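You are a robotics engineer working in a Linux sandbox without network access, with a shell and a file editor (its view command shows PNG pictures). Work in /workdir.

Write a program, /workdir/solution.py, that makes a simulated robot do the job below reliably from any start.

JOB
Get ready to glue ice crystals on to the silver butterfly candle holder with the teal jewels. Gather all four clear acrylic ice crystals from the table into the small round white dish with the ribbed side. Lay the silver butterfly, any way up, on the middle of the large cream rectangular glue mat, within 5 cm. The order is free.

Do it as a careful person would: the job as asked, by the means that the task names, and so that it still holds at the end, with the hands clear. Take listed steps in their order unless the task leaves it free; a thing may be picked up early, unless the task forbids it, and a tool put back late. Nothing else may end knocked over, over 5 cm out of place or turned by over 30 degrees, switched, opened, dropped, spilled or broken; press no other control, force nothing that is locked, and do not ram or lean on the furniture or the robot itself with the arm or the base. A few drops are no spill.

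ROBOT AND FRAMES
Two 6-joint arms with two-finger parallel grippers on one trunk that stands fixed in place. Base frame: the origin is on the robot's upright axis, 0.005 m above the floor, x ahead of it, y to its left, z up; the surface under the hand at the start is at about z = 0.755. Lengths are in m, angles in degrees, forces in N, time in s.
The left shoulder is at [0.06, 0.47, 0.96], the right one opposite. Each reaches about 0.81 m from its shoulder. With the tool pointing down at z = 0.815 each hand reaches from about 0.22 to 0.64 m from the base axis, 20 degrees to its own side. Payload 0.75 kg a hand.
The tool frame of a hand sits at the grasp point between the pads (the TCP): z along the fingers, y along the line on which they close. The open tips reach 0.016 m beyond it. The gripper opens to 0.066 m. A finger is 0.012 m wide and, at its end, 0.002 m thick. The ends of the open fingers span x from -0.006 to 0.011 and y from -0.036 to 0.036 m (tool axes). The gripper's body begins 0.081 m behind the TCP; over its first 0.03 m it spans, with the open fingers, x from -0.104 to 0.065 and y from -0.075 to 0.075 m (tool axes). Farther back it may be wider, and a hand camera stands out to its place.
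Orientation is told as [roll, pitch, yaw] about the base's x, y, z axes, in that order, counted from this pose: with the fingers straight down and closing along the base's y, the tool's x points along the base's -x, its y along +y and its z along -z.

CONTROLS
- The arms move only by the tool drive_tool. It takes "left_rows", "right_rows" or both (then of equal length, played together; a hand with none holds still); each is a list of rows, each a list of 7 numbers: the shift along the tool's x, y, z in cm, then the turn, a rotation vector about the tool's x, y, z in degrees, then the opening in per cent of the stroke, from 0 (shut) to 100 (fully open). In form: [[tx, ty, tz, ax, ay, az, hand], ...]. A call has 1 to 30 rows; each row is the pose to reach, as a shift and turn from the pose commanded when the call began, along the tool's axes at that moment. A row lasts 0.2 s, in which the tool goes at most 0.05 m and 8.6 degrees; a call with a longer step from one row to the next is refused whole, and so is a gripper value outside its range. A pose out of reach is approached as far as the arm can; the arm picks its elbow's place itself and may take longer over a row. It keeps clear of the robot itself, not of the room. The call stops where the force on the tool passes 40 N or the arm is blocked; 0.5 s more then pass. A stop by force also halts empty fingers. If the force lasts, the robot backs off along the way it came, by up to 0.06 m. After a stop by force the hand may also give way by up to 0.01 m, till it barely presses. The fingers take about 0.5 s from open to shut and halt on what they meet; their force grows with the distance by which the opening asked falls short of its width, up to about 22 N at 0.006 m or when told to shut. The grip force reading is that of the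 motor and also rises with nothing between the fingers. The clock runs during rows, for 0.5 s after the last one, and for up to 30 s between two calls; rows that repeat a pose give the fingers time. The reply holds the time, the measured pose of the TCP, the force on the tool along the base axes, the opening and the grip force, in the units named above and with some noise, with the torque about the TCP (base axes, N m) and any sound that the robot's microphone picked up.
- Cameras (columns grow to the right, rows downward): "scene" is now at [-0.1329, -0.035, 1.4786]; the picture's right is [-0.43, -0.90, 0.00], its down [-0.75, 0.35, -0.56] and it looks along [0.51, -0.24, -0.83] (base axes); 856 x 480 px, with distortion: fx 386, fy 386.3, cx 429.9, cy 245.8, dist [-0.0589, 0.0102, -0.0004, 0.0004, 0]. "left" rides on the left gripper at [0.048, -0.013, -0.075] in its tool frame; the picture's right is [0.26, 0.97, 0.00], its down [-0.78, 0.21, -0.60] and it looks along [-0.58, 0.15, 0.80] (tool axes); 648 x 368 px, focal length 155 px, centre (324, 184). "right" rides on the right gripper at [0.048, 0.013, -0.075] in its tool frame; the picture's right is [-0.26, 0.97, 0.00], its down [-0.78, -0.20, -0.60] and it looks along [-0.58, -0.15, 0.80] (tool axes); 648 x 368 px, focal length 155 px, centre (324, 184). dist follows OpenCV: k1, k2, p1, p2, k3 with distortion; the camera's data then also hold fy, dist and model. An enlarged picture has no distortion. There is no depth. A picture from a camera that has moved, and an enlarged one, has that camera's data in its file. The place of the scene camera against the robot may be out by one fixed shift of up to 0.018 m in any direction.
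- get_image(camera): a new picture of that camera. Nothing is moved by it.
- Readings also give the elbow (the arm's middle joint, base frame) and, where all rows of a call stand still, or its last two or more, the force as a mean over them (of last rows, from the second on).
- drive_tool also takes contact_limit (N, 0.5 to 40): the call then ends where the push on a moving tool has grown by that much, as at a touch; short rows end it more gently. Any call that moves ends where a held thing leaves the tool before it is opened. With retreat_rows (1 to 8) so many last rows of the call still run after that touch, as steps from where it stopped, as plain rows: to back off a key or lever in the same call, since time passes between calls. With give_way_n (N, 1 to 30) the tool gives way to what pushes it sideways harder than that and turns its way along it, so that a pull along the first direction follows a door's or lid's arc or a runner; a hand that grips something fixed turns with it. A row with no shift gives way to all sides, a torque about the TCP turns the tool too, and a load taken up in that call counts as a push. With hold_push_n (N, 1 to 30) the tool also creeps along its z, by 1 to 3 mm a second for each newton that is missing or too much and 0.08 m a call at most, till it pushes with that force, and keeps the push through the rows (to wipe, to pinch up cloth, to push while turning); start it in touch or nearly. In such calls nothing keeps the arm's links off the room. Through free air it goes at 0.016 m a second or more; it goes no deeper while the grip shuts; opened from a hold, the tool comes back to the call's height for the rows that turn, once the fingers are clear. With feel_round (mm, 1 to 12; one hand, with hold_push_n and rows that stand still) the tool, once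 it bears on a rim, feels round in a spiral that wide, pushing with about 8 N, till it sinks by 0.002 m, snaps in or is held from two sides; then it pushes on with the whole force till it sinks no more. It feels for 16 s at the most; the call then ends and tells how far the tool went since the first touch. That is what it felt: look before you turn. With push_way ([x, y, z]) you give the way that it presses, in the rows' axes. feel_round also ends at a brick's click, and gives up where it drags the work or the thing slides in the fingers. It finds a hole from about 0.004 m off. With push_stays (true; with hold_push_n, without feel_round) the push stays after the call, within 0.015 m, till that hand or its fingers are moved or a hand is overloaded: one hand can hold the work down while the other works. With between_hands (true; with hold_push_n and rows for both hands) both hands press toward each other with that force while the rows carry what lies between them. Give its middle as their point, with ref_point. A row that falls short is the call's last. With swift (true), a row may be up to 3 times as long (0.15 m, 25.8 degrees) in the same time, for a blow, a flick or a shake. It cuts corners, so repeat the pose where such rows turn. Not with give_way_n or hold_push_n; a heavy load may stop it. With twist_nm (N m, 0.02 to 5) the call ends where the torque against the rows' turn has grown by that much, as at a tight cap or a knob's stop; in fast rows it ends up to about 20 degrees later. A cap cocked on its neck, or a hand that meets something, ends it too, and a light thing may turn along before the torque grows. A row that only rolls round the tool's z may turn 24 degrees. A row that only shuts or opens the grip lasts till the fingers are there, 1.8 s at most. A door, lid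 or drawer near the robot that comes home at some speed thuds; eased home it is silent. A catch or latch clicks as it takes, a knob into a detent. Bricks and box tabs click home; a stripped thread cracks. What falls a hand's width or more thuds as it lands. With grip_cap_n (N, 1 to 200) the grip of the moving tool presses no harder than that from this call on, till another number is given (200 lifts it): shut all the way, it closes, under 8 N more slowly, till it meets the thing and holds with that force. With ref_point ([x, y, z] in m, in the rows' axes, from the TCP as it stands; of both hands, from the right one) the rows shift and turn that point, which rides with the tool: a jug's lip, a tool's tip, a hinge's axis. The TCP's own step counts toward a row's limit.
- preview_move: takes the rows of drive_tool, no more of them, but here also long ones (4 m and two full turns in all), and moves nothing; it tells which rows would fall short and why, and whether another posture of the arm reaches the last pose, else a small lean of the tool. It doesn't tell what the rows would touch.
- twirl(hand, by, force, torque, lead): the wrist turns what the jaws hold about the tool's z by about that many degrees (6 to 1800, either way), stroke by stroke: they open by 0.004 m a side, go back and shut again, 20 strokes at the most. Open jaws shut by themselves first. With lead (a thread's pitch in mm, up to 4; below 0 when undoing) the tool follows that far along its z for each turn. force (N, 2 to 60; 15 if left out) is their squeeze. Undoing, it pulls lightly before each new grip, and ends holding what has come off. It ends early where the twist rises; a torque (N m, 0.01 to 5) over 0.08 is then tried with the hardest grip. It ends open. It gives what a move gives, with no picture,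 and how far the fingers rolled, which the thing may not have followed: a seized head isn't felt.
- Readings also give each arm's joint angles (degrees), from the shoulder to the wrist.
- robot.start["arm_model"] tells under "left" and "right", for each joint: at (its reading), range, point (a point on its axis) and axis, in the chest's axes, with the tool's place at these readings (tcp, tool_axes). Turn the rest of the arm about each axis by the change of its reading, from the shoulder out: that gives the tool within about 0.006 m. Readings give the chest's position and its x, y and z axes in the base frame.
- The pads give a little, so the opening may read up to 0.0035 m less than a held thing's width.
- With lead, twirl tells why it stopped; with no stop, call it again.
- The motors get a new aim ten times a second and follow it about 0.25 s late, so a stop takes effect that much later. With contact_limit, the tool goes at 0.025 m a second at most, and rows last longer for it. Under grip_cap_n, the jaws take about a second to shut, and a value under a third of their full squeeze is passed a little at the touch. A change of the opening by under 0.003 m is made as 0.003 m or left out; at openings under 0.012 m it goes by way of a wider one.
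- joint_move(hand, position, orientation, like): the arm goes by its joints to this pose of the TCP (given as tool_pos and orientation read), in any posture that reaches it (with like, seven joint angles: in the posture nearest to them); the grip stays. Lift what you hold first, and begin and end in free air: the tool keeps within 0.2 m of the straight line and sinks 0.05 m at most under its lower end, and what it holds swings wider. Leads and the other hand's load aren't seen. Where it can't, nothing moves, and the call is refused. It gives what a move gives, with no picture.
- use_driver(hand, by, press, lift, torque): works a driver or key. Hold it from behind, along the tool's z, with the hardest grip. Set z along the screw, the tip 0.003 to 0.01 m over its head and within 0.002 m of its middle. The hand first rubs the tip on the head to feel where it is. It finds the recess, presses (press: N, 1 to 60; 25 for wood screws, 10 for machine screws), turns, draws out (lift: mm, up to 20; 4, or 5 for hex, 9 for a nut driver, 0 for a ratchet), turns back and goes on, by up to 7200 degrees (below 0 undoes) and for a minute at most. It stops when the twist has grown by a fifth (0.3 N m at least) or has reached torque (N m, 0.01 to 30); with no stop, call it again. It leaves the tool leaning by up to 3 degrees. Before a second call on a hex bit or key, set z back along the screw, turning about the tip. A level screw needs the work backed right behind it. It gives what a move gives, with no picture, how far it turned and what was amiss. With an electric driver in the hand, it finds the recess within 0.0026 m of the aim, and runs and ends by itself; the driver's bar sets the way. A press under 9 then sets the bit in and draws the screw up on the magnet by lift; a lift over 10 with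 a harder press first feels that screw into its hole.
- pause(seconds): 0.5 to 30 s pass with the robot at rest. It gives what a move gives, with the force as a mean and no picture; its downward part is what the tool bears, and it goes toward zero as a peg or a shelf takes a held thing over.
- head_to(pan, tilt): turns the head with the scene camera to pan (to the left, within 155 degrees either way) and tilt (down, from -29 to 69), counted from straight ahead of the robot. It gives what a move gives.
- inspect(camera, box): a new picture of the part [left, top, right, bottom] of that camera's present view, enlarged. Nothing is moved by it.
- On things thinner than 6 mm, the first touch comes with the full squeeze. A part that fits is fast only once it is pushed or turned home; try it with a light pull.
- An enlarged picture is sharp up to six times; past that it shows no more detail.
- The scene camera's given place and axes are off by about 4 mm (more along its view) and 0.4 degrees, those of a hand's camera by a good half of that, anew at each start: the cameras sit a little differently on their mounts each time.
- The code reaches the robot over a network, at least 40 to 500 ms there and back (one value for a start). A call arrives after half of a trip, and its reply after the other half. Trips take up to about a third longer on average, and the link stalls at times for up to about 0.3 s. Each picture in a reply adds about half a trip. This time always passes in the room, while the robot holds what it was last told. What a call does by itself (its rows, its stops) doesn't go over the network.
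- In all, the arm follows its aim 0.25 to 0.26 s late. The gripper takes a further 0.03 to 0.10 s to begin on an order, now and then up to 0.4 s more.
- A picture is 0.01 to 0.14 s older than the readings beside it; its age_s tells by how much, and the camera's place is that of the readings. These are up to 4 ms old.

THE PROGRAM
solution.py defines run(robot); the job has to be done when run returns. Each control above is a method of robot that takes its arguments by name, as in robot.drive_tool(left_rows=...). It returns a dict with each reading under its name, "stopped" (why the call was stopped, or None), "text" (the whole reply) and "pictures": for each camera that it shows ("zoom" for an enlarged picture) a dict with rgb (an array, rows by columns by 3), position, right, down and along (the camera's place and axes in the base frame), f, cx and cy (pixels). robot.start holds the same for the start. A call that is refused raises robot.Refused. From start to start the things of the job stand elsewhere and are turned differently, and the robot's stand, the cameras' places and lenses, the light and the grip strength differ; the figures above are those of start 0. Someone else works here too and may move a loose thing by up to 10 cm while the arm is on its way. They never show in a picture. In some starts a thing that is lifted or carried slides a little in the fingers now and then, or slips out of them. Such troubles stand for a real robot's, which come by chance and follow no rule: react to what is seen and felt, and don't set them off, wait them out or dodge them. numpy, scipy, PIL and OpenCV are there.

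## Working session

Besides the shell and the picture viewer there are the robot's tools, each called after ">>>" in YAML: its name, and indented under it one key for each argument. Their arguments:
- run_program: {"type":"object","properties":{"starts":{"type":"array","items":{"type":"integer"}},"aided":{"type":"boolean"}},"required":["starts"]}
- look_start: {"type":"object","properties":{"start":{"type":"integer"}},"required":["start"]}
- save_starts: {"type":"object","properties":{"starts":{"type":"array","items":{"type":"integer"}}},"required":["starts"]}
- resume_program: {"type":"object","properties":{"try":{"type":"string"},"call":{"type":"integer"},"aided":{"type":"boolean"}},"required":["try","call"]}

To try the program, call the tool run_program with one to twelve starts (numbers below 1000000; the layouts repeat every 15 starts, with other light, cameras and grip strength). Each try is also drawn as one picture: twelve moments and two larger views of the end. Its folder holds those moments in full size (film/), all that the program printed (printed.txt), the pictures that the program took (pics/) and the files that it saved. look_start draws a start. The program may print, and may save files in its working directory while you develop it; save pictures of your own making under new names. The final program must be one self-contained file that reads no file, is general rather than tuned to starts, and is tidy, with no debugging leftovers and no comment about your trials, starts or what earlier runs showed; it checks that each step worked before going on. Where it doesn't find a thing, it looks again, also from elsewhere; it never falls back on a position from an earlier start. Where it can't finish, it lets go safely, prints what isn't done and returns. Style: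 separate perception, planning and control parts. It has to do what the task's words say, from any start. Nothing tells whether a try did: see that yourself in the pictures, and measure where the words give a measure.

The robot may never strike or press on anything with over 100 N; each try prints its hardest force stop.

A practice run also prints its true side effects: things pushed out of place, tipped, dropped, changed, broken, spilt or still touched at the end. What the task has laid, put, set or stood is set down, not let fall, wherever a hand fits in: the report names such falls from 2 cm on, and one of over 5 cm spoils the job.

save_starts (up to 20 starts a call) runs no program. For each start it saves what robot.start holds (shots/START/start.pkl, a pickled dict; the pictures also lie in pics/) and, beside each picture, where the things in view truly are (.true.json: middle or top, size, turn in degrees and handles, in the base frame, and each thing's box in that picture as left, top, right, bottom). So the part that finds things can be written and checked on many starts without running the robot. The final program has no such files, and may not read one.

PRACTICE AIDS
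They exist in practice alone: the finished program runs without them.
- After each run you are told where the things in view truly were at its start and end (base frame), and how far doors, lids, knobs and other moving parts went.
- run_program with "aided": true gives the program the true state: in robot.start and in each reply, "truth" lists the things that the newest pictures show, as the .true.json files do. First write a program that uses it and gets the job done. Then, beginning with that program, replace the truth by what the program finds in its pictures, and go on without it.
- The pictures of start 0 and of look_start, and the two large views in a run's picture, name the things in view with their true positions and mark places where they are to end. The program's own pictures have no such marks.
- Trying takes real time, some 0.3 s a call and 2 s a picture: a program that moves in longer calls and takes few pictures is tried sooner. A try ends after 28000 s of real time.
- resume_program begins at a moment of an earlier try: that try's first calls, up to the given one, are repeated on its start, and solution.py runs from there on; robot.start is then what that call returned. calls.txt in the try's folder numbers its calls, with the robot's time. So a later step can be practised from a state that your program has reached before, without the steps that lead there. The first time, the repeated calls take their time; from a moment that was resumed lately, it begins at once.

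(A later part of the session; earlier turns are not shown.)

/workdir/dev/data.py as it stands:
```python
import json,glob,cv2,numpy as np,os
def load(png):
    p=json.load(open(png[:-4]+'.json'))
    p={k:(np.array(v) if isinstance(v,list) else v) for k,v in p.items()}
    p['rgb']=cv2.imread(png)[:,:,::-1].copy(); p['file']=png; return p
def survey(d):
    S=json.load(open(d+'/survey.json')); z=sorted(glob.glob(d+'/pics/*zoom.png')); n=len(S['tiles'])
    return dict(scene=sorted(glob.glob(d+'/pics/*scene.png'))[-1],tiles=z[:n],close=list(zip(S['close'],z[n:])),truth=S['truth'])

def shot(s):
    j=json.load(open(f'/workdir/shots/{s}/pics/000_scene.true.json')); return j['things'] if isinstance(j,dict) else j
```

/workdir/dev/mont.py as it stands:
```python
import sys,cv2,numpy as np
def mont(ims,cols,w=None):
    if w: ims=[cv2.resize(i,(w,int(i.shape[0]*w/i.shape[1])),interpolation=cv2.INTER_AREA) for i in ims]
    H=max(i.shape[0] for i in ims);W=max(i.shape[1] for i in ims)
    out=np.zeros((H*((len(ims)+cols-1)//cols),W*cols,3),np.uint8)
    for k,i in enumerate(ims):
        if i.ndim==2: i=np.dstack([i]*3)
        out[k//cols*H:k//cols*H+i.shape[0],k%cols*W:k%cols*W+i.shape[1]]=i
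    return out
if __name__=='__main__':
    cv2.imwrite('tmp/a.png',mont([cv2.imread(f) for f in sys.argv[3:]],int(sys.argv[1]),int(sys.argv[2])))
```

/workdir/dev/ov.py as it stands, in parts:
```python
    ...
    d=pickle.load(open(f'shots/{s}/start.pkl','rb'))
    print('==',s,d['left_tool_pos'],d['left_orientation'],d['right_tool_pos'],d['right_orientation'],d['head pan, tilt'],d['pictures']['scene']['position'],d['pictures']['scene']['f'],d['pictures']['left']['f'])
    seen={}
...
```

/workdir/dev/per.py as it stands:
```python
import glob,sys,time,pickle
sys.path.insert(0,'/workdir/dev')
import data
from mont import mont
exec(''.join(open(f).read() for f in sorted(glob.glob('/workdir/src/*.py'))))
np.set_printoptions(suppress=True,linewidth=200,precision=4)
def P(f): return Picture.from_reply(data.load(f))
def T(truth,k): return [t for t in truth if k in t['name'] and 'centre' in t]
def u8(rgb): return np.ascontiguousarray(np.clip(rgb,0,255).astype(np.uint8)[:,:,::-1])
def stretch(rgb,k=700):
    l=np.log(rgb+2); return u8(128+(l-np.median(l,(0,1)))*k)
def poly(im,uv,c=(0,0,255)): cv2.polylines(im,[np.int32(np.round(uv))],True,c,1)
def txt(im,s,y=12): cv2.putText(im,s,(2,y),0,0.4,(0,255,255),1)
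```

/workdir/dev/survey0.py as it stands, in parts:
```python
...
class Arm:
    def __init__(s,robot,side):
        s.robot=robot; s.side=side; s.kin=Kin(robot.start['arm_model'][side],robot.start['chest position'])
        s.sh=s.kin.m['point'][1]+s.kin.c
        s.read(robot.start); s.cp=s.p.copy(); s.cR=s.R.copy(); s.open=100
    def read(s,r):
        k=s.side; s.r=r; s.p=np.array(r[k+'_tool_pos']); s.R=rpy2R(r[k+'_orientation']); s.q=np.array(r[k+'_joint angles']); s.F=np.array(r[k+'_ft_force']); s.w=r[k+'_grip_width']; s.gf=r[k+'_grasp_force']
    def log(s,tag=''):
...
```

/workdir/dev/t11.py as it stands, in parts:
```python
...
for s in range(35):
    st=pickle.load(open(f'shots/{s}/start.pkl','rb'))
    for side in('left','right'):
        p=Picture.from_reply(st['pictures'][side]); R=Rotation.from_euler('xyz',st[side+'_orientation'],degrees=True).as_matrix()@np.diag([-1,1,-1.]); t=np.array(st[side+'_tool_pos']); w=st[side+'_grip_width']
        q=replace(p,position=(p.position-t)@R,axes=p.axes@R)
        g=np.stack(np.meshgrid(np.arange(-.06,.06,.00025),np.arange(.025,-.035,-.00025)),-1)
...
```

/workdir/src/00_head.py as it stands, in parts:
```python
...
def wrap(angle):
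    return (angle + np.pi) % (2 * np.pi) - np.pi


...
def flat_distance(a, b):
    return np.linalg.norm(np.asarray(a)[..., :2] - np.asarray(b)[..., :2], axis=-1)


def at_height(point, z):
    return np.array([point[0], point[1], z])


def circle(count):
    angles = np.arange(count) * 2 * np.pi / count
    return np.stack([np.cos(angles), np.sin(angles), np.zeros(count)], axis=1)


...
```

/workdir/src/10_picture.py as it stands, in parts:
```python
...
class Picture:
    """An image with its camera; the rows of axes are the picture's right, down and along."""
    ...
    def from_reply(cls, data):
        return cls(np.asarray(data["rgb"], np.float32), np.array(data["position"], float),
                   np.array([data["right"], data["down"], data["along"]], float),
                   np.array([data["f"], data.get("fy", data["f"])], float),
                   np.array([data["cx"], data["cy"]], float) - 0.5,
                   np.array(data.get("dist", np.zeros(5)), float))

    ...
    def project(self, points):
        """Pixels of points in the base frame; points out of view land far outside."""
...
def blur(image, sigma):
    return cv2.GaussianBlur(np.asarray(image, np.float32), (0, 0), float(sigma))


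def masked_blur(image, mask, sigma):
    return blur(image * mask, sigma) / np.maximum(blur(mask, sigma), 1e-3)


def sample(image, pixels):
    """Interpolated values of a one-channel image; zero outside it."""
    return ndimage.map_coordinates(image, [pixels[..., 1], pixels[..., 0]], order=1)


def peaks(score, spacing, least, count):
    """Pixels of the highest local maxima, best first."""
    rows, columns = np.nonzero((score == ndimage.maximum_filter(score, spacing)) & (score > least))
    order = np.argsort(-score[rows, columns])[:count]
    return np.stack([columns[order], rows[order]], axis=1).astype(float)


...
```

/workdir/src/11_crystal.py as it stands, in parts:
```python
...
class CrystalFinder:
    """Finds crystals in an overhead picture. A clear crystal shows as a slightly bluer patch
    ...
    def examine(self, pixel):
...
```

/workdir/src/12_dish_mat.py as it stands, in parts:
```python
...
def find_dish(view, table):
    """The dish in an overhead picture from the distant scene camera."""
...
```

View /workdir/tmp/a.png

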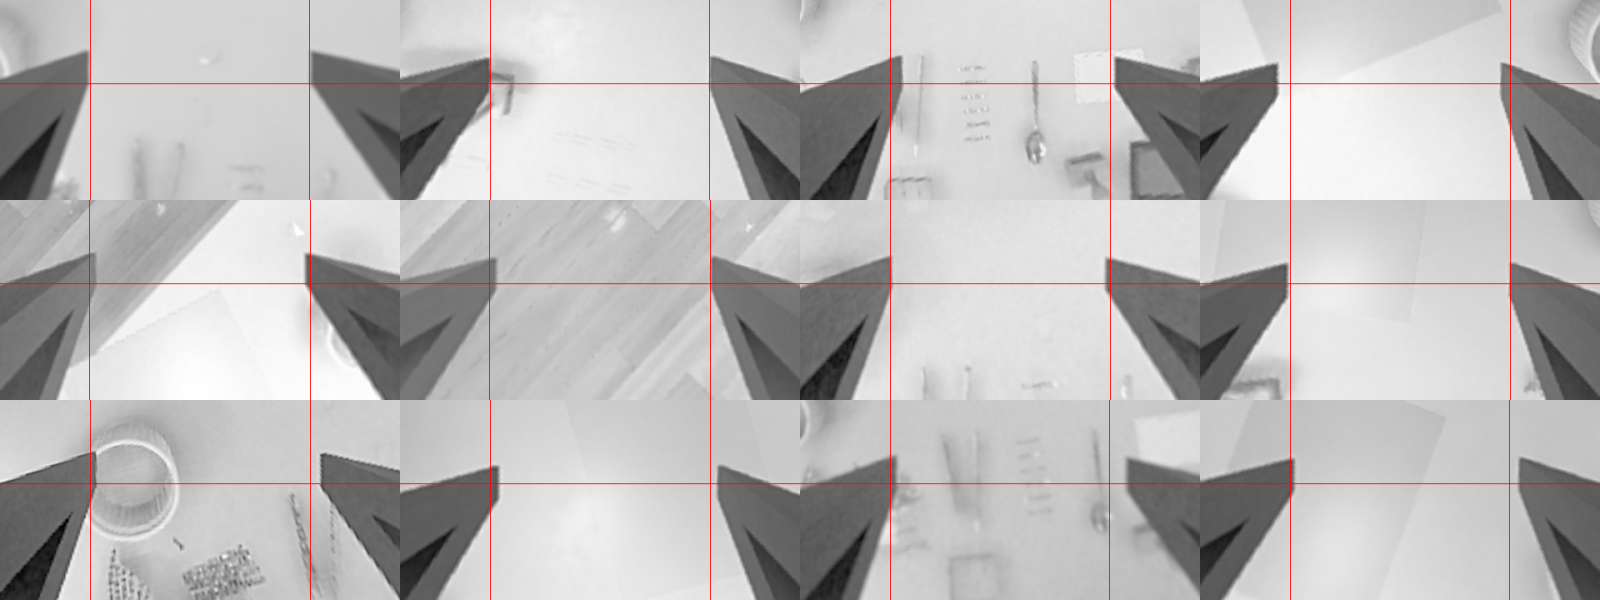

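>>> save_starts:
  starts: [35,36,37,38,39,40,41,42,43,44,45,46,47,48,49,50,51,52,53,54]

```text
shots/35: start.pkl, pics/000_scene.true.json, pics/000_right.true.json, pics/000_left.true.json
shots/36: start.pkl, pics/000_scene.true.json, pics/000_right.true.json, pics/000_left.true.json
shots/37: start.pkl, pics/000_scene.true.json, pics/000_right.true.json, pics/000_left.true.json
shots/38: start.pkl, pics/000_scene.true.json, pics/000_right.true.json, pics/000_left.true.json
shots/39: start.pkl, pics/000_scene.true.json, pics/000_right.true.json, pics/000_left.true.json
shots/40: start.pkl, pics/000_scene.true.json, pics/000_right.true.json, pics/000_left.true.json
shots/41: start.pkl, pics/000_scene.true.json, pics/000_right.true.json, pics/000_left.true.json
shots/42: start.pkl, pics/000_scene.true.json, pics/000_right.true.json, pics/000_left.true.json
shots/43: start.pkl, pics/000_scene.true.json, pics/000_right.true.json, pics/000_left.true.json
shots/44: start.pkl, pics/000_scene.true.json, pics/000_right.true.json, pics/000_left.true.json
shots/45: start.pkl, pics/000_scene.true.json, pics/000_right.true.json, pics/000_left.true.json
shots/46: start.pkl, pics/000_scene.true.json, pics/000_right.true.json, pics/000_left.true.json
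shots/47: start.pkl, pics/000_scene.true.json, pics/000_right.true.json, pics/000_left.true.json
shots/48: start.pkl, pics/000_scene.true.json, pics/000_right.true.json, pics/000_left.true.json
shots/49: start.pkl, pics/000_scene.true.json, pics/000_right.true.json, pics/000_left.true.json
shots/50: start.pkl, pics/000_scene.true.json, pics/000_right.true.json, pics/000_left.true.json
shots/51: start.pkl, pics/000_scene.true.json, pics/000_right.true.json, pics/000_left.true.json
shots/52: start.pkl, pics/000_scene.true.json, pics/000_right.true.json, pics/000_left.true.json
shots/53: start.pkl, pics/000_scene.true.json, pics/000_right.true.json, pics/000_left.true.json
shots/54: start.pkl, pics/000_scene.true.json, pics/000_right.true.json, pics/000_left.true.json
```

>>> save_starts:
  starts: [55,56,57,58,59,60,61,62,63,64,65,66,67,68,69,70,71,72,73,74]

```text
shots/55: start.pkl, pics/000_scene.true.json, pics/000_right.true.json, pics/000_left.true.json
shots/56: start.pkl, pics/000_scene.true.json, pics/000_right.true.json, pics/000_left.true.json
shots/57: start.pkl, pics/000_scene.true.json, pics/000_right.true.json, pics/000_left.true.json
shots/58: start.pkl, pics/000_scene.true.json, pics/000_right.true.json, pics/000_left.true.json
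shots/59: start.pkl, pics/000_scene.true.json, pics/000_right.true.json, pics/000_left.true.json
shots/60: start.pkl, pics/000_scene.true.json, pics/000_right.true.json, pics/000_left.true.json
shots/61: start.pkl, pics/000_scene.true.json, pics/000_right.true.json, pics/000_left.true.json
shots/62: start.pkl, pics/000_scene.true.json, pics/000_right.true.json, pics/000_left.true.json
shots/63: start.pkl, pics/000_scene.true.json, pics/000_right.true.json, pics/000_left.true.json
shots/64: start.pkl, pics/000_scene.true.json, pics/000_right.true.json, pics/000_left.true.json
shots/65: start.pkl, pics/000_scene.true.json, pics/000_right.true.json, pics/000_left.true.json
shots/66: start.pkl, pics/000_scene.true.json, pics/000_right.true.json, pics/000_left.true.json
shots/67: start.pkl, pics/000_scene.true.json, pics/000_right.true.json, pics/000_left.true.json
shots/68: start.pkl, pics/000_scene.true.json, pics/000_right.true.json, pics/000_left.true.json
shots/69: start.pkl, pics/000_scene.true.json, pics/000_right.true.json, pics/000_left.true.json
shots/70: start.pkl, pics/000_scene.true.json, pics/000_right.true.json, pics/000_left.true.json
shots/71: start.pkl, pics/000_scene.true.json, pics/000_right.true.json, pics/000_left.true.json
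shots/72: start.pkl, pics/000_scene.true.json, pics/000_right.true.json, pics/000_left.true.json
shots/73: start.pkl, pics/000_scene.true.json, pics/000_right.true.json, pics/000_left.true.json
shots/74: start.pkl, pics/000_scene.true.json, pics/000_right.true.json, pics/000_left.true.json
```

>>> save_starts:
  starts: [75,76,77,78,79,80,81,82,83,84,85,86,87,88,89,90,91,92,93,94]

```text
shots/75: start.pkl, pics/000_scene.true.json, pics/000_right.true.json, pics/000_left.true.json
shots/76: start.pkl, pics/000_scene.true.json, pics/000_right.true.json, pics/000_left.true.json
shots/77: start.pkl, pics/000_scene.true.json, pics/000_right.true.json, pics/000_left.true.json
shots/78: start.pkl, pics/000_scene.true.json, pics/000_right.true.json, pics/000_left.true.json
shots/79: start.pkl, pics/000_scene.true.json, pics/000_right.true.json, pics/000_left.true.json
shots/80: start.pkl, pics/000_scene.true.json, pics/000_right.true.json, pics/000_left.true.json
shots/81: start.pkl, pics/000_scene.true.json, pics/000_right.true.json, pics/000_left.true.json
shots/82: start.pkl, pics/000_scene.true.json, pics/000_right.true.json, pics/000_left.true.json
shots/83: start.pkl, pics/000_scene.true.json, pics/000_right.true.json, pics/000_left.true.json
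shots/84: start.pkl, pics/000_scene.true.json, pics/000_right.true.json, pics/000_left.true.json
shots/85: start.pkl, pics/000_scene.true.json, pics/000_right.true.json, pics/000_left.true.json
shots/86: start.pkl, pics/000_scene.true.json, pics/000_right.true.json, pics/000_left.true.json
shots/87: start.pkl, pics/000_scene.true.json, pics/000_right.true.json, pics/000_left.true.json
shots/88: start.pkl, pics/000_scene.true.json, pics/000_right.true.json, pics/000_left.true.json
shots/89: start.pkl, pics/000_scene.true.json, pics/000_right.true.json, pics/000_left.true.json
shots/90: start.pkl, pics/000_scene.true.json, pics/000_right.true.json, pics/000_left.true.json
shots/91: start.pkl, pics/000_scene.true.json, pics/000_right.true.json, pics/000_left.true.json
shots/92: start.pkl, pics/000_scene.true.json, pics/000_right.true.json, pics/000_left.true.json
shots/93: start.pkl, pics/000_scene.true.json, pics/000_right.true.json, pics/000_left.true.json
shots/94: start.pkl, pics/000_scene.true.json, pics/000_right.true.json, pics/000_left.true.json
```

```bash
cd /workdir && cat > dev/t10.py <<'E'
from per import *
import json
SH={'L':np.array([.06,.47]),'R':np.array([.06,-.47])}
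G=[];ALL={}
for s in range(95):
    tr=[]
    for c in('scene','left','right'):
        j=json.load(open(f'shots/{s}/pics/000_{c}.true.json')); j=j['things'] if isinstance(j,dict) else j
        for t in j:
            if not any(t['name']==u['name'] and t.get('centre')==u.get('centre') for u in tr): tr.append(t)
    ALL[s]=tr
    f=lambda p:'%2d/%2d'%tuple(round(100*np.linalg.norm(np.array(p[:2])-v)) for v in SH.values())
    g=lambda k:[t.get('centre',t.get('top')) for t in tr if k in t['name']]
    b=T(tr,'butterfly')[0]
    for e in G:
        if e[0][0]%15==s%15 and flat_distance(e[1],b['centre'])<0.01: e[0].append(s); break
    else: G.append([[s],b['centre'],' '.join(['yaw %d'%(wrap(np.radians(b['yaw']-150))*57.3),'bf',f(g('butterfly')[0]),'mat',f(g('mat')[0]),'dish',f(g('bead dish')[0]),'cr',' '.join(f(p) for p in g('crystal'))])])
for e in sorted(G,key=lambda e:e[0][0]%15): print(e[0],e[2])
pickle.dump((ALL,[e[0] for e in G]),open('tmp/all.pkl','wb'))
E
python3 dev/t10.py; python3 dev/mont.py 2 856 shots/16/pics/000_scene.png shots/30/pics/000_scene.png
```

```text
[0] yaw -3 bf 86/63 mat 89/28 dish 73/50 cr 55/66 60/69 65/45 63/39
[15, 75, 90] yaw -3 bf 100/60 mat 105/31 dish 88/45 cr 69/56 74/60 81/36 79/30
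[30, 60] yaw -3 bf 83/83 mat 77/48 dish 67/71 cr 55/88 61/91 57/67 52/62
[45] yaw 42 bf 71/89 mat 87/63 dish 64/71 cr 42/75 44/80 61/61 63/53
[1, 46, 76, 91] yaw 2 bf 65/82 mat 62/48 dish 47/73 cr 40/85 29/89 33/73 40/65
[16, 31, 61] yaw 92 bf 53/144 mat 48/123 dish 34/124 cr 29/123 20/114 19/109 26/111
[2] yaw 50 bf 62/132 mat 57/100 dish 47/115 cr 33/118 37/126 35/105 28/107
[17, 32, 47, 62, 77, 92] yaw 5 bf 68/76 mat 71/40 dish 56/64 cr 36/79 35/88 46/61 38/67
[3, 48] yaw 7 bf 86/60 mat 104/37 dish 71/49 cr 58/49 54/67 55/45 68/42
[18, 33, 63] yaw 7 bf 85/67 mat 101/42 dish 69/57 cr 56/56 54/74 52/52 65/49
[78] yaw 7 bf 65/84 mat 74/51 dish 47/79 cr 33/82 41/99 26/79 40/74
[93] yaw 7 bf 64/77 mat 76/44 dish 46/72 cr 33/76 37/92 27/73 41/67
[4, 34, 79] yaw 9 bf 66/85 mat 69/52 dish 53/75 cr 42/75 42/98 38/90 33/77
[19, 49] yaw 9 bf 58/100 mat 52/67 dish 42/91 cr 31/92 43/116 35/108 24/96
[64, 94] yaw 9 bf 59/85 mat 62/52 dish 46/76 cr 35/77 37/100 31/92 26/80
[5, 20, 35, 50, 65, 80] yaw 11 bf 63/89 mat 67/51 dish 51/76 cr 41/85 26/94 30/81 38/68
[6, 51, 81] yaw 9 bf 70/83 mat 80/51 dish 55/69 cr 42/81 33/91 45/85 48/61
[21, 36, 66] yaw 9 bf 60/86 mat 69/53 dish 44/74 cr 33/87 26/98 37/91 37/67
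[7, 22, 37, 67, 82] yaw 6 bf 65/80 mat 75/42 dish 52/63 cr 41/67 34/83 31/88 42/59
[52] yaw 6 bf 66/87 mat 73/49 dish 51/70 cr 41/74 36/90 34/94 40/65
[8] yaw -1 bf 70/91 mat 68/53 dish 54/70 cr 44/97 52/104 40/91 41/80
[23, 38, 53] yaw -1 bf 91/58 mat 105/29 dish 86/34 cr 62/54 64/63 64/48 71/38
[68, 83] yaw 44 bf 51/93 mat 73/65 dish 53/69 cr 24/82 23/92 28/76 38/68
[9, 54, 69] yaw 0 bf 70/78 mat 74/44 dish 54/61 cr 42/79 38/74 42/65 54/51
[24, 84] yaw 0 bf 63/79 mat 67/44 dish 47/63 cr 36/82 31/78 34/68 47/54
[39] yaw 0 bf 69/71 mat 76/37 dish 55/54 cr 41/72 38/68 43/59 56/44
[10, 55] yaw 6 bf 70/88 mat 73/49 dish 52/80 cr 42/87 32/85 47/88 57/59
[25, 40] yaw 6 bf 64/77 mat 74/38 dish 48/70 cr 36/78 28/77 41/78 57/49
[70, 85] yaw 6 bf 68/81 mat 75/42 dish 51/73 cr 40/80 31/78 45/81 59/52
[11, 71] yaw -36 bf 137/73 mat 131/48 dish 110/52 cr 119/69 112/61 99/49 108/41
[26, 41, 56] yaw 9 bf 65/82 mat 72/51 dish 42/70 cr 45/86 40/80 32/72 47/58
[86] yaw 9 bf 68/79 mat 77/48 dish 46/65 cr 47/82 43/75 36/67 52/53
[12] yaw 0 bf 64/87 mat 66/48 dish 52/71 cr 45/95 38/98 46/80 29/84
[27, 42, 57, 72, 87] yaw 0 bf 88/61 mat 102/30 dish 83/42 cr 65/61 56/62 74/48 58/47
[13, 28, 43, 58, 73, 88] yaw 7 bf 63/83 mat 69/45 dish 46/69 cr 36/81 33/75 33/86 41/67
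[14, 59] yaw 10 bf 72/86 mat 70/53 dish 53/77 cr 50/88 39/92 41/84 50/70
[29, 44, 74, 89] yaw 10 bf 65/85 mat 63/52 dish 45/78 cr 44/89 32/95 34/86 42/71
```

View /workdir/tmp/a.png

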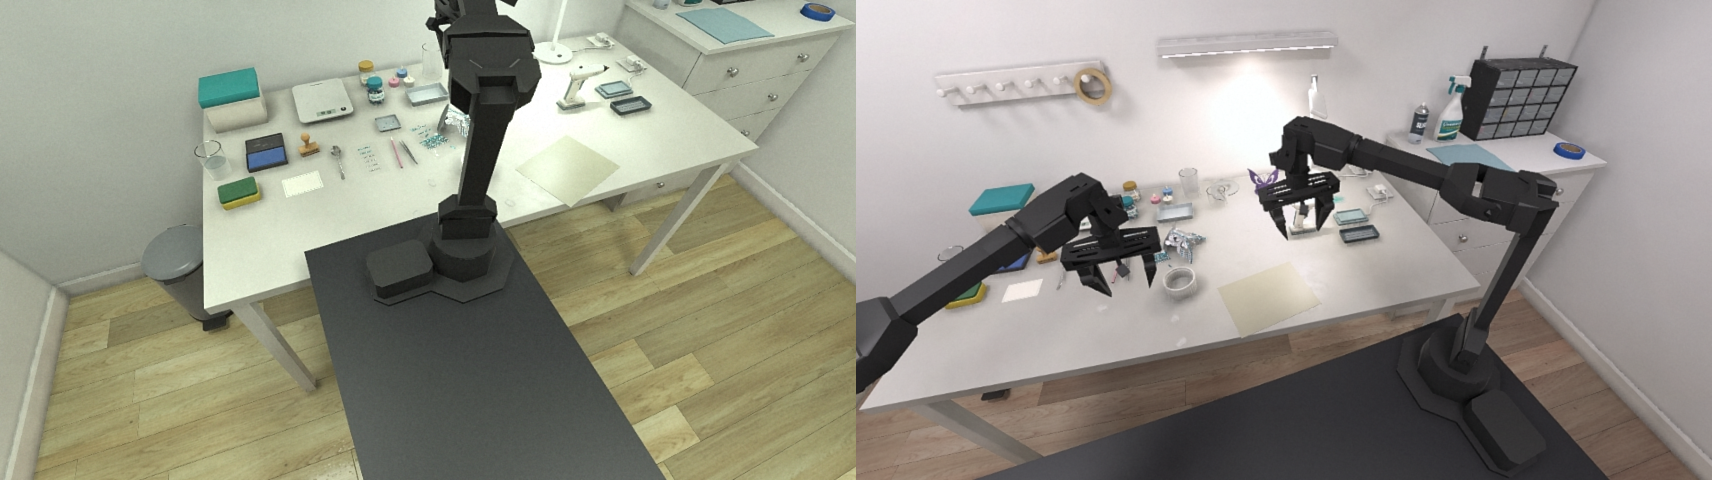

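```bash
cd /workdir && cat > dev/t12.py <<'E'
from per import *
A=[]
def toolpic(st,side,cam):
    p=Picture.from_reply(st['pictures'][cam]); R=Rotation.from_euler('xyz',st[side+'_orientation'],degrees=True).as_matrix()@np.diag([-1,1,-1.]); t=np.array(st[side+'_tool_pos'])
    return replace(p,position=(p.position-t)@R,axes=p.axes@R)
def grid(v):
    for k in range(0,v.shape[1],40): cv2.line(v,(k,0),(k,999),(0,0,255) if k==280 else (0,160,160))
    for k in range(0,v.shape[0],40): cv2.line(v,(0,k),(999,k),(0,0,255) if k==400 else (0,160,160))
    return v
a,b=np.meshgrid(np.arange(-.07,.07,.00025),np.arange(-.1,.03,.00025))
st=pickle.load(open('shots/0/start.pkl','rb')); q=toolpic(st,'left','left')
im=sample(q.rgb.mean(2),q.project(np.dstack([a,0*a+.033,b]))); A.append(grid(u8(np.dstack([np.sqrt(im/255)*350]*3))))
for s,side in((30,'right'),(30,'left')):
    st=pickle.load(open(f'shots/{s}/start.pkl','rb')); q=toolpic(st,side,'scene'); print(q.position)
    im=sample(q.rgb.mean(2),q.project(np.dstack([0*a,a,b]))); A.append(grid(u8(np.dstack([np.sqrt(im/255)*350]*3))))
cv2.imwrite('tmp/a.png',mont(A,3))
for s in (0,2,11,16,30,45,68):
    st=pickle.load(open(f'shots/{s}/start.pkl','rb')); print(s,st['head pan, tilt'],st['pictures']['scene']['position'],[(st[k+'_tool_pos'],st[k+'_orientation'],st[k+'_joint angles']) for k in('left','right')])
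print(st['arm_model']['left'])
E
python3 dev/t12.py
```

```text
[ 0.462   0.203  -0.4215]
[ 0.4574 -0.1311 -0.4503]
0 [-25.3, 55.9] [-0.1329 -0.035   1.4786] [([0.3533, 0.0232, 0.9848], [0.8, 0.5, 0.0], [56.7, 40.4, 0.0, 43.0, 0.0, 97.6, 56.6]), ([0.4312, -0.3815, 1.0525], [-0.1, 0.6, 0.1], [13.4, 4.7, 0.0, 85.7, 0.0, 90.3, 13.2])]
2 [43.5, 41.0] [-0.1353  0.068   1.5021] [([0.296, 0.3512, 1.07], [0.3, 0.4, -0.1], [26.8, -17.6, 0.0, 106.5, -0.1, 91.6, 26.7]), ([0.3957, -0.4709, 1.0361], [-0.1, 0.5, 0.0], [-0.1, -3.9, 0.0, 99.2, -0.1, 85.3, -0.1])]
11 [-53.7, 33.6] [-0.1449 -0.0845  1.5153] [([0.2874, -0.0402, 0.9769], [1.9, 0.9, -0.1], [66.0, 57.8, 0.0, 11.2, 0.1, 113.0, 65.8]), ([0.2631, -0.4099, 1.0917], [-0.3, 0.4, 0.1], [16.6, -27.2, 0.0, 110.0, -0.1, 97.7, 16.4])]
16 [68.0, 52.9] [-0.1749  0.0797  1.483 ] [([0.145, 0.7249, 1.1092], [-1.3, 0.5, 0.0], [-71.5, -15.6, 0.0, 97.2, -0.1, 99.8, -71.5]), ([0.3955, -0.47, 1.0362], [0.0, 0.6, 0.0], [0.0, -3.9, 0.0, 99.2, 0.0, 85.4, -0.1])]
30 [-20.2, 41.7] [-0.1148 -0.0339  1.5009] [([0.3395, 0.1019, 1.0488], [0.6, 0.4, 0.0], [52.8, 21.8, 0.0, 62.1, 0.0, 96.9, 52.8]), ([0.3439, -0.239, 1.0768], [-0.4, 0.5, 0.1], [39.2, 1.8, 0.0, 84.7, 0.0, 94.3, 39.0])]
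45 [-2.1, 56.4] [-0.1258 -0.003   1.4778] [([0.3656, 0.2039, 1.0451], [0.5, 0.5, 0.0], [41.1, 9.4, 0.0, 80.9, 0.0, 90.5, 41.0]), ([0.3396, -0.1009, 1.0342], [-0.7, 0.5, 0.1], [52.9, 21.8, 0.0, 64.9, 0.0, 94.2, 52.7])]
68 [19.9, 48.1] [-0.1209  0.0312  1.4904] [([0.3101, 0.486, 1.0185], [-0.1, 0.6, 0.1], [-3.7, -19.5, 0.0, 118.0, 0.0, 82.1, -3.6]), ([0.2873, 0.0343, 0.9827], [-0.9, 0.5, 0.1], [65.7, 49.0, 0.0, 27.5, 0.1, 104.6, 65.6])]
{'at': [-3.67, -19.49, 0.0, 117.99, 0.04, 82.11, -3.6], 'range': [[-175.0, 175.0], [-104.0, 70.0], [0.0, 0.0], [2.0, 178.0], [-175.0, 175.0], [-105.0, 126.0], [-175.0, 175.0]], 'point': [[0.06, 0.47, -0.048], [0.06, 0.47, 0.0], [0.06, 0.47, 0.0], [0.0162, 0.4672, 0.3027], [0.2136, 0.4798, 0.2731], [0.3123, 0.4862, 0.2583], [0.3111, 0.486, 0.1536]], 'axis': [[0.0, 0.0, -1.0], [-0.064, 0.998, 0.0], [0.0, 0.0, 0.0], [-0.064, 0.998, 0.0], [-0.987, -0.0633, 0.1478], [-0.0641, 0.9979, -0.0008], [0.0105, 0.0015, 0.9999]], 'slides': [False, False, False, False, False, False, False], 'tcp': [0.3102, 0.4859, 0.0586], 'tool_axes': [[-1.0, -0.002, 0.0097], [-0.002, 1.0, -0.0014], [-0.0097, -0.0015, -1.0]]}
```

View /workdir/tmp/a.png

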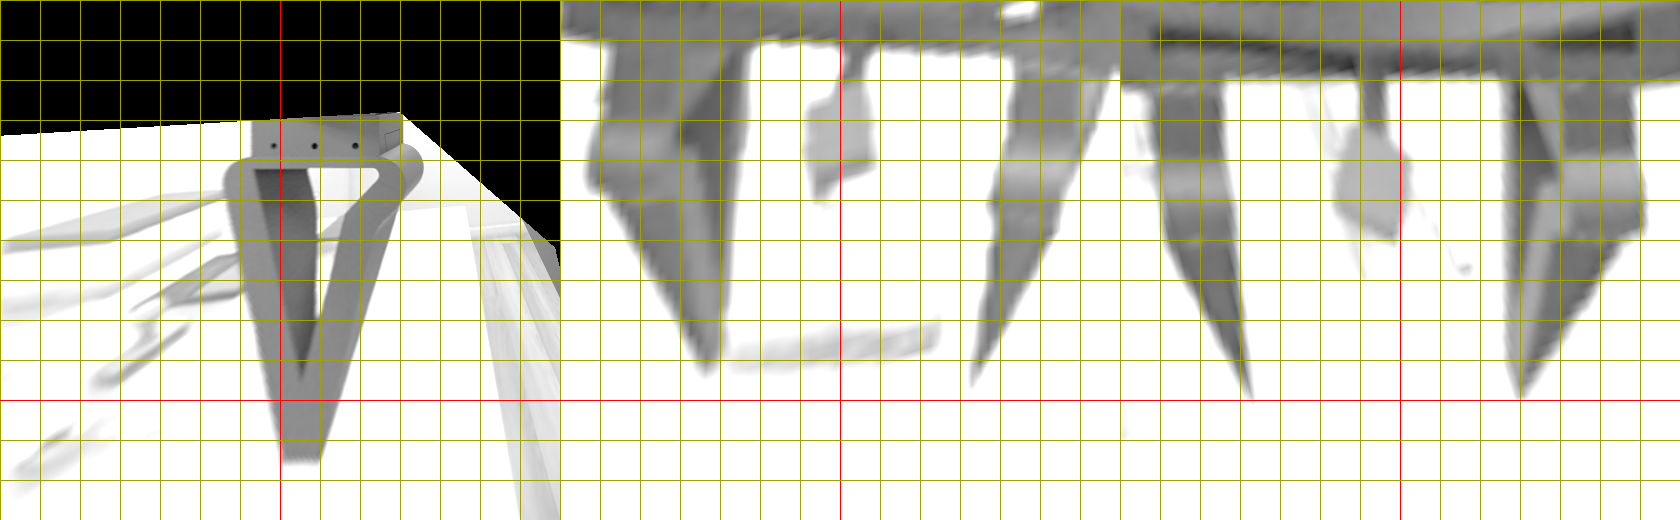

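```bash
cd /workdir && cat > dev/t13.py <<'E'
from per import *
A=[]
for s in (9,10):
    S=data.survey(f'runs/004_start{s}'); W=Picture(**pickle.load(open(f'tmp/W{s}.pkl','rb')))
    cf=CrystalFinder(W,0.755); off={9:[.026,-.005,0],10:[.015,0,0]}[s]
    cue = cf.blue + 4 * np.minimum(cf.sharp, 0.006)
    pr = (masked_blur(cue, cf.plain, 5.5 * cf.mm)- masked_blur(cue, cf.plain, 13 * cf.mm))*(blur(cf.plain, 6 * cf.mm) > 0.75)
    sp=peaks(pr,15,0.0005,5000)
    for t in T(S['truth'],'crystal'):
        px=W.project(at_height(np.array(t['centre'])+off,0.762)); k=np.linalg.norm(sp-px,axis=1).argmin(); c=cf.examine(sp[k])
        print(s,'rank',k,np.linalg.norm(sp[k]-px).round(1),sample(pr,sp[k][None]),c.score,c.info and ' '.join(f'{k} {v:.3g}' for k,v in c.info.items()))
    im=u8(W.rgb)
    for p in sp[:200]: cv2.circle(im,(int(p[0]),int(p[1])),8,(0,0,255),1)
    A.append(im)
cv2.imwrite('tmp/a.png',mont(A,2,700))
for s in range(12):
    S=data.survey(f'runs/004_start{s}'); W=Picture(**pickle.load(open(f'tmp/W{s}.pkl','rb'))); tz=T(S['truth'],'crystal')[0]['foot_top_z'][0]
    d=find_dish(W,tz); print(s,'r %.4f'%(0.0415*(W.position[2]-tz-0.046)/(W.position[2]-d.rim[2])),end='; ')
E
python3 dev/t13.py
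```

```text
9 rank 72 12.4 [0.0099] 1.0 tint 0.0129 eu 2.85 ug 1.48 area 462 shade 0.00191 ring 1 grain 0.00169 spread 0.00239 inn 1.27
9 rank 78 10.7 [0.0094] 0.21822938934421005 tint 0.0114 eu 1.2 ug 2.05 area 480 shade -0.0136 ring 1 grain 0.00169 spread 0.00222 inn 1.69
9 rank 86 4.6 [0.0089] 0.35834240801029366 tint 0.0128 eu 1.37 ug 2.27 area 431 shade -0.00115 ring 1 grain 0.00169 spread 0.00344 inn 1.94
9 rank 62 1.1 [0.0111] 0.5309744543686903 tint 0.0179 eu 1.59 ug 2.27 area 601 shade -0.0218 ring 1 grain 0.00169 spread 0.00497 inn 2.37
10 rank 136 5.1 [0.0135] 0.9176839764115811 tint 0.0171 eu 2.09 ug 1.94 area 492 shade -0.013 ring 1 grain 0.00159 spread 0.00504 inn 1.7
10 rank 169 4.1 [0.0114] 0.2637852857164908 tint 0.0166 eu 1.32 ug 3.73 area 453 shade -0.013 ring 1 grain 0.00159 spread 0.00306 inn 2.31
10 rank 171 7.3 [0.0113] 1.0 tint 0.0151 eu 2.23 ug 2.35 area 450 shade -0.0229 ring 1 grain 0.00159 spread 0.0096 inn 1.45
10 rank 204 9.8 [0.0087] 0.4059644153134159 tint 0.0074 eu 1.76 ug 2.84 area 554 shade -0.0533 ring 1 grain 0.00159 spread 0.0034 inn 3.07
0 r 0.0428; 1 r 0.0424; 2 r 0.0420; 3 r 0.0417; 4 r 0.0430; 5 r 0.0432; 6 r 0.0422; 7 r 0.0428; 8 r 0.0421; 9 r 0.0429; 10 r 0.0420; 11 r 0.0426; 
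```

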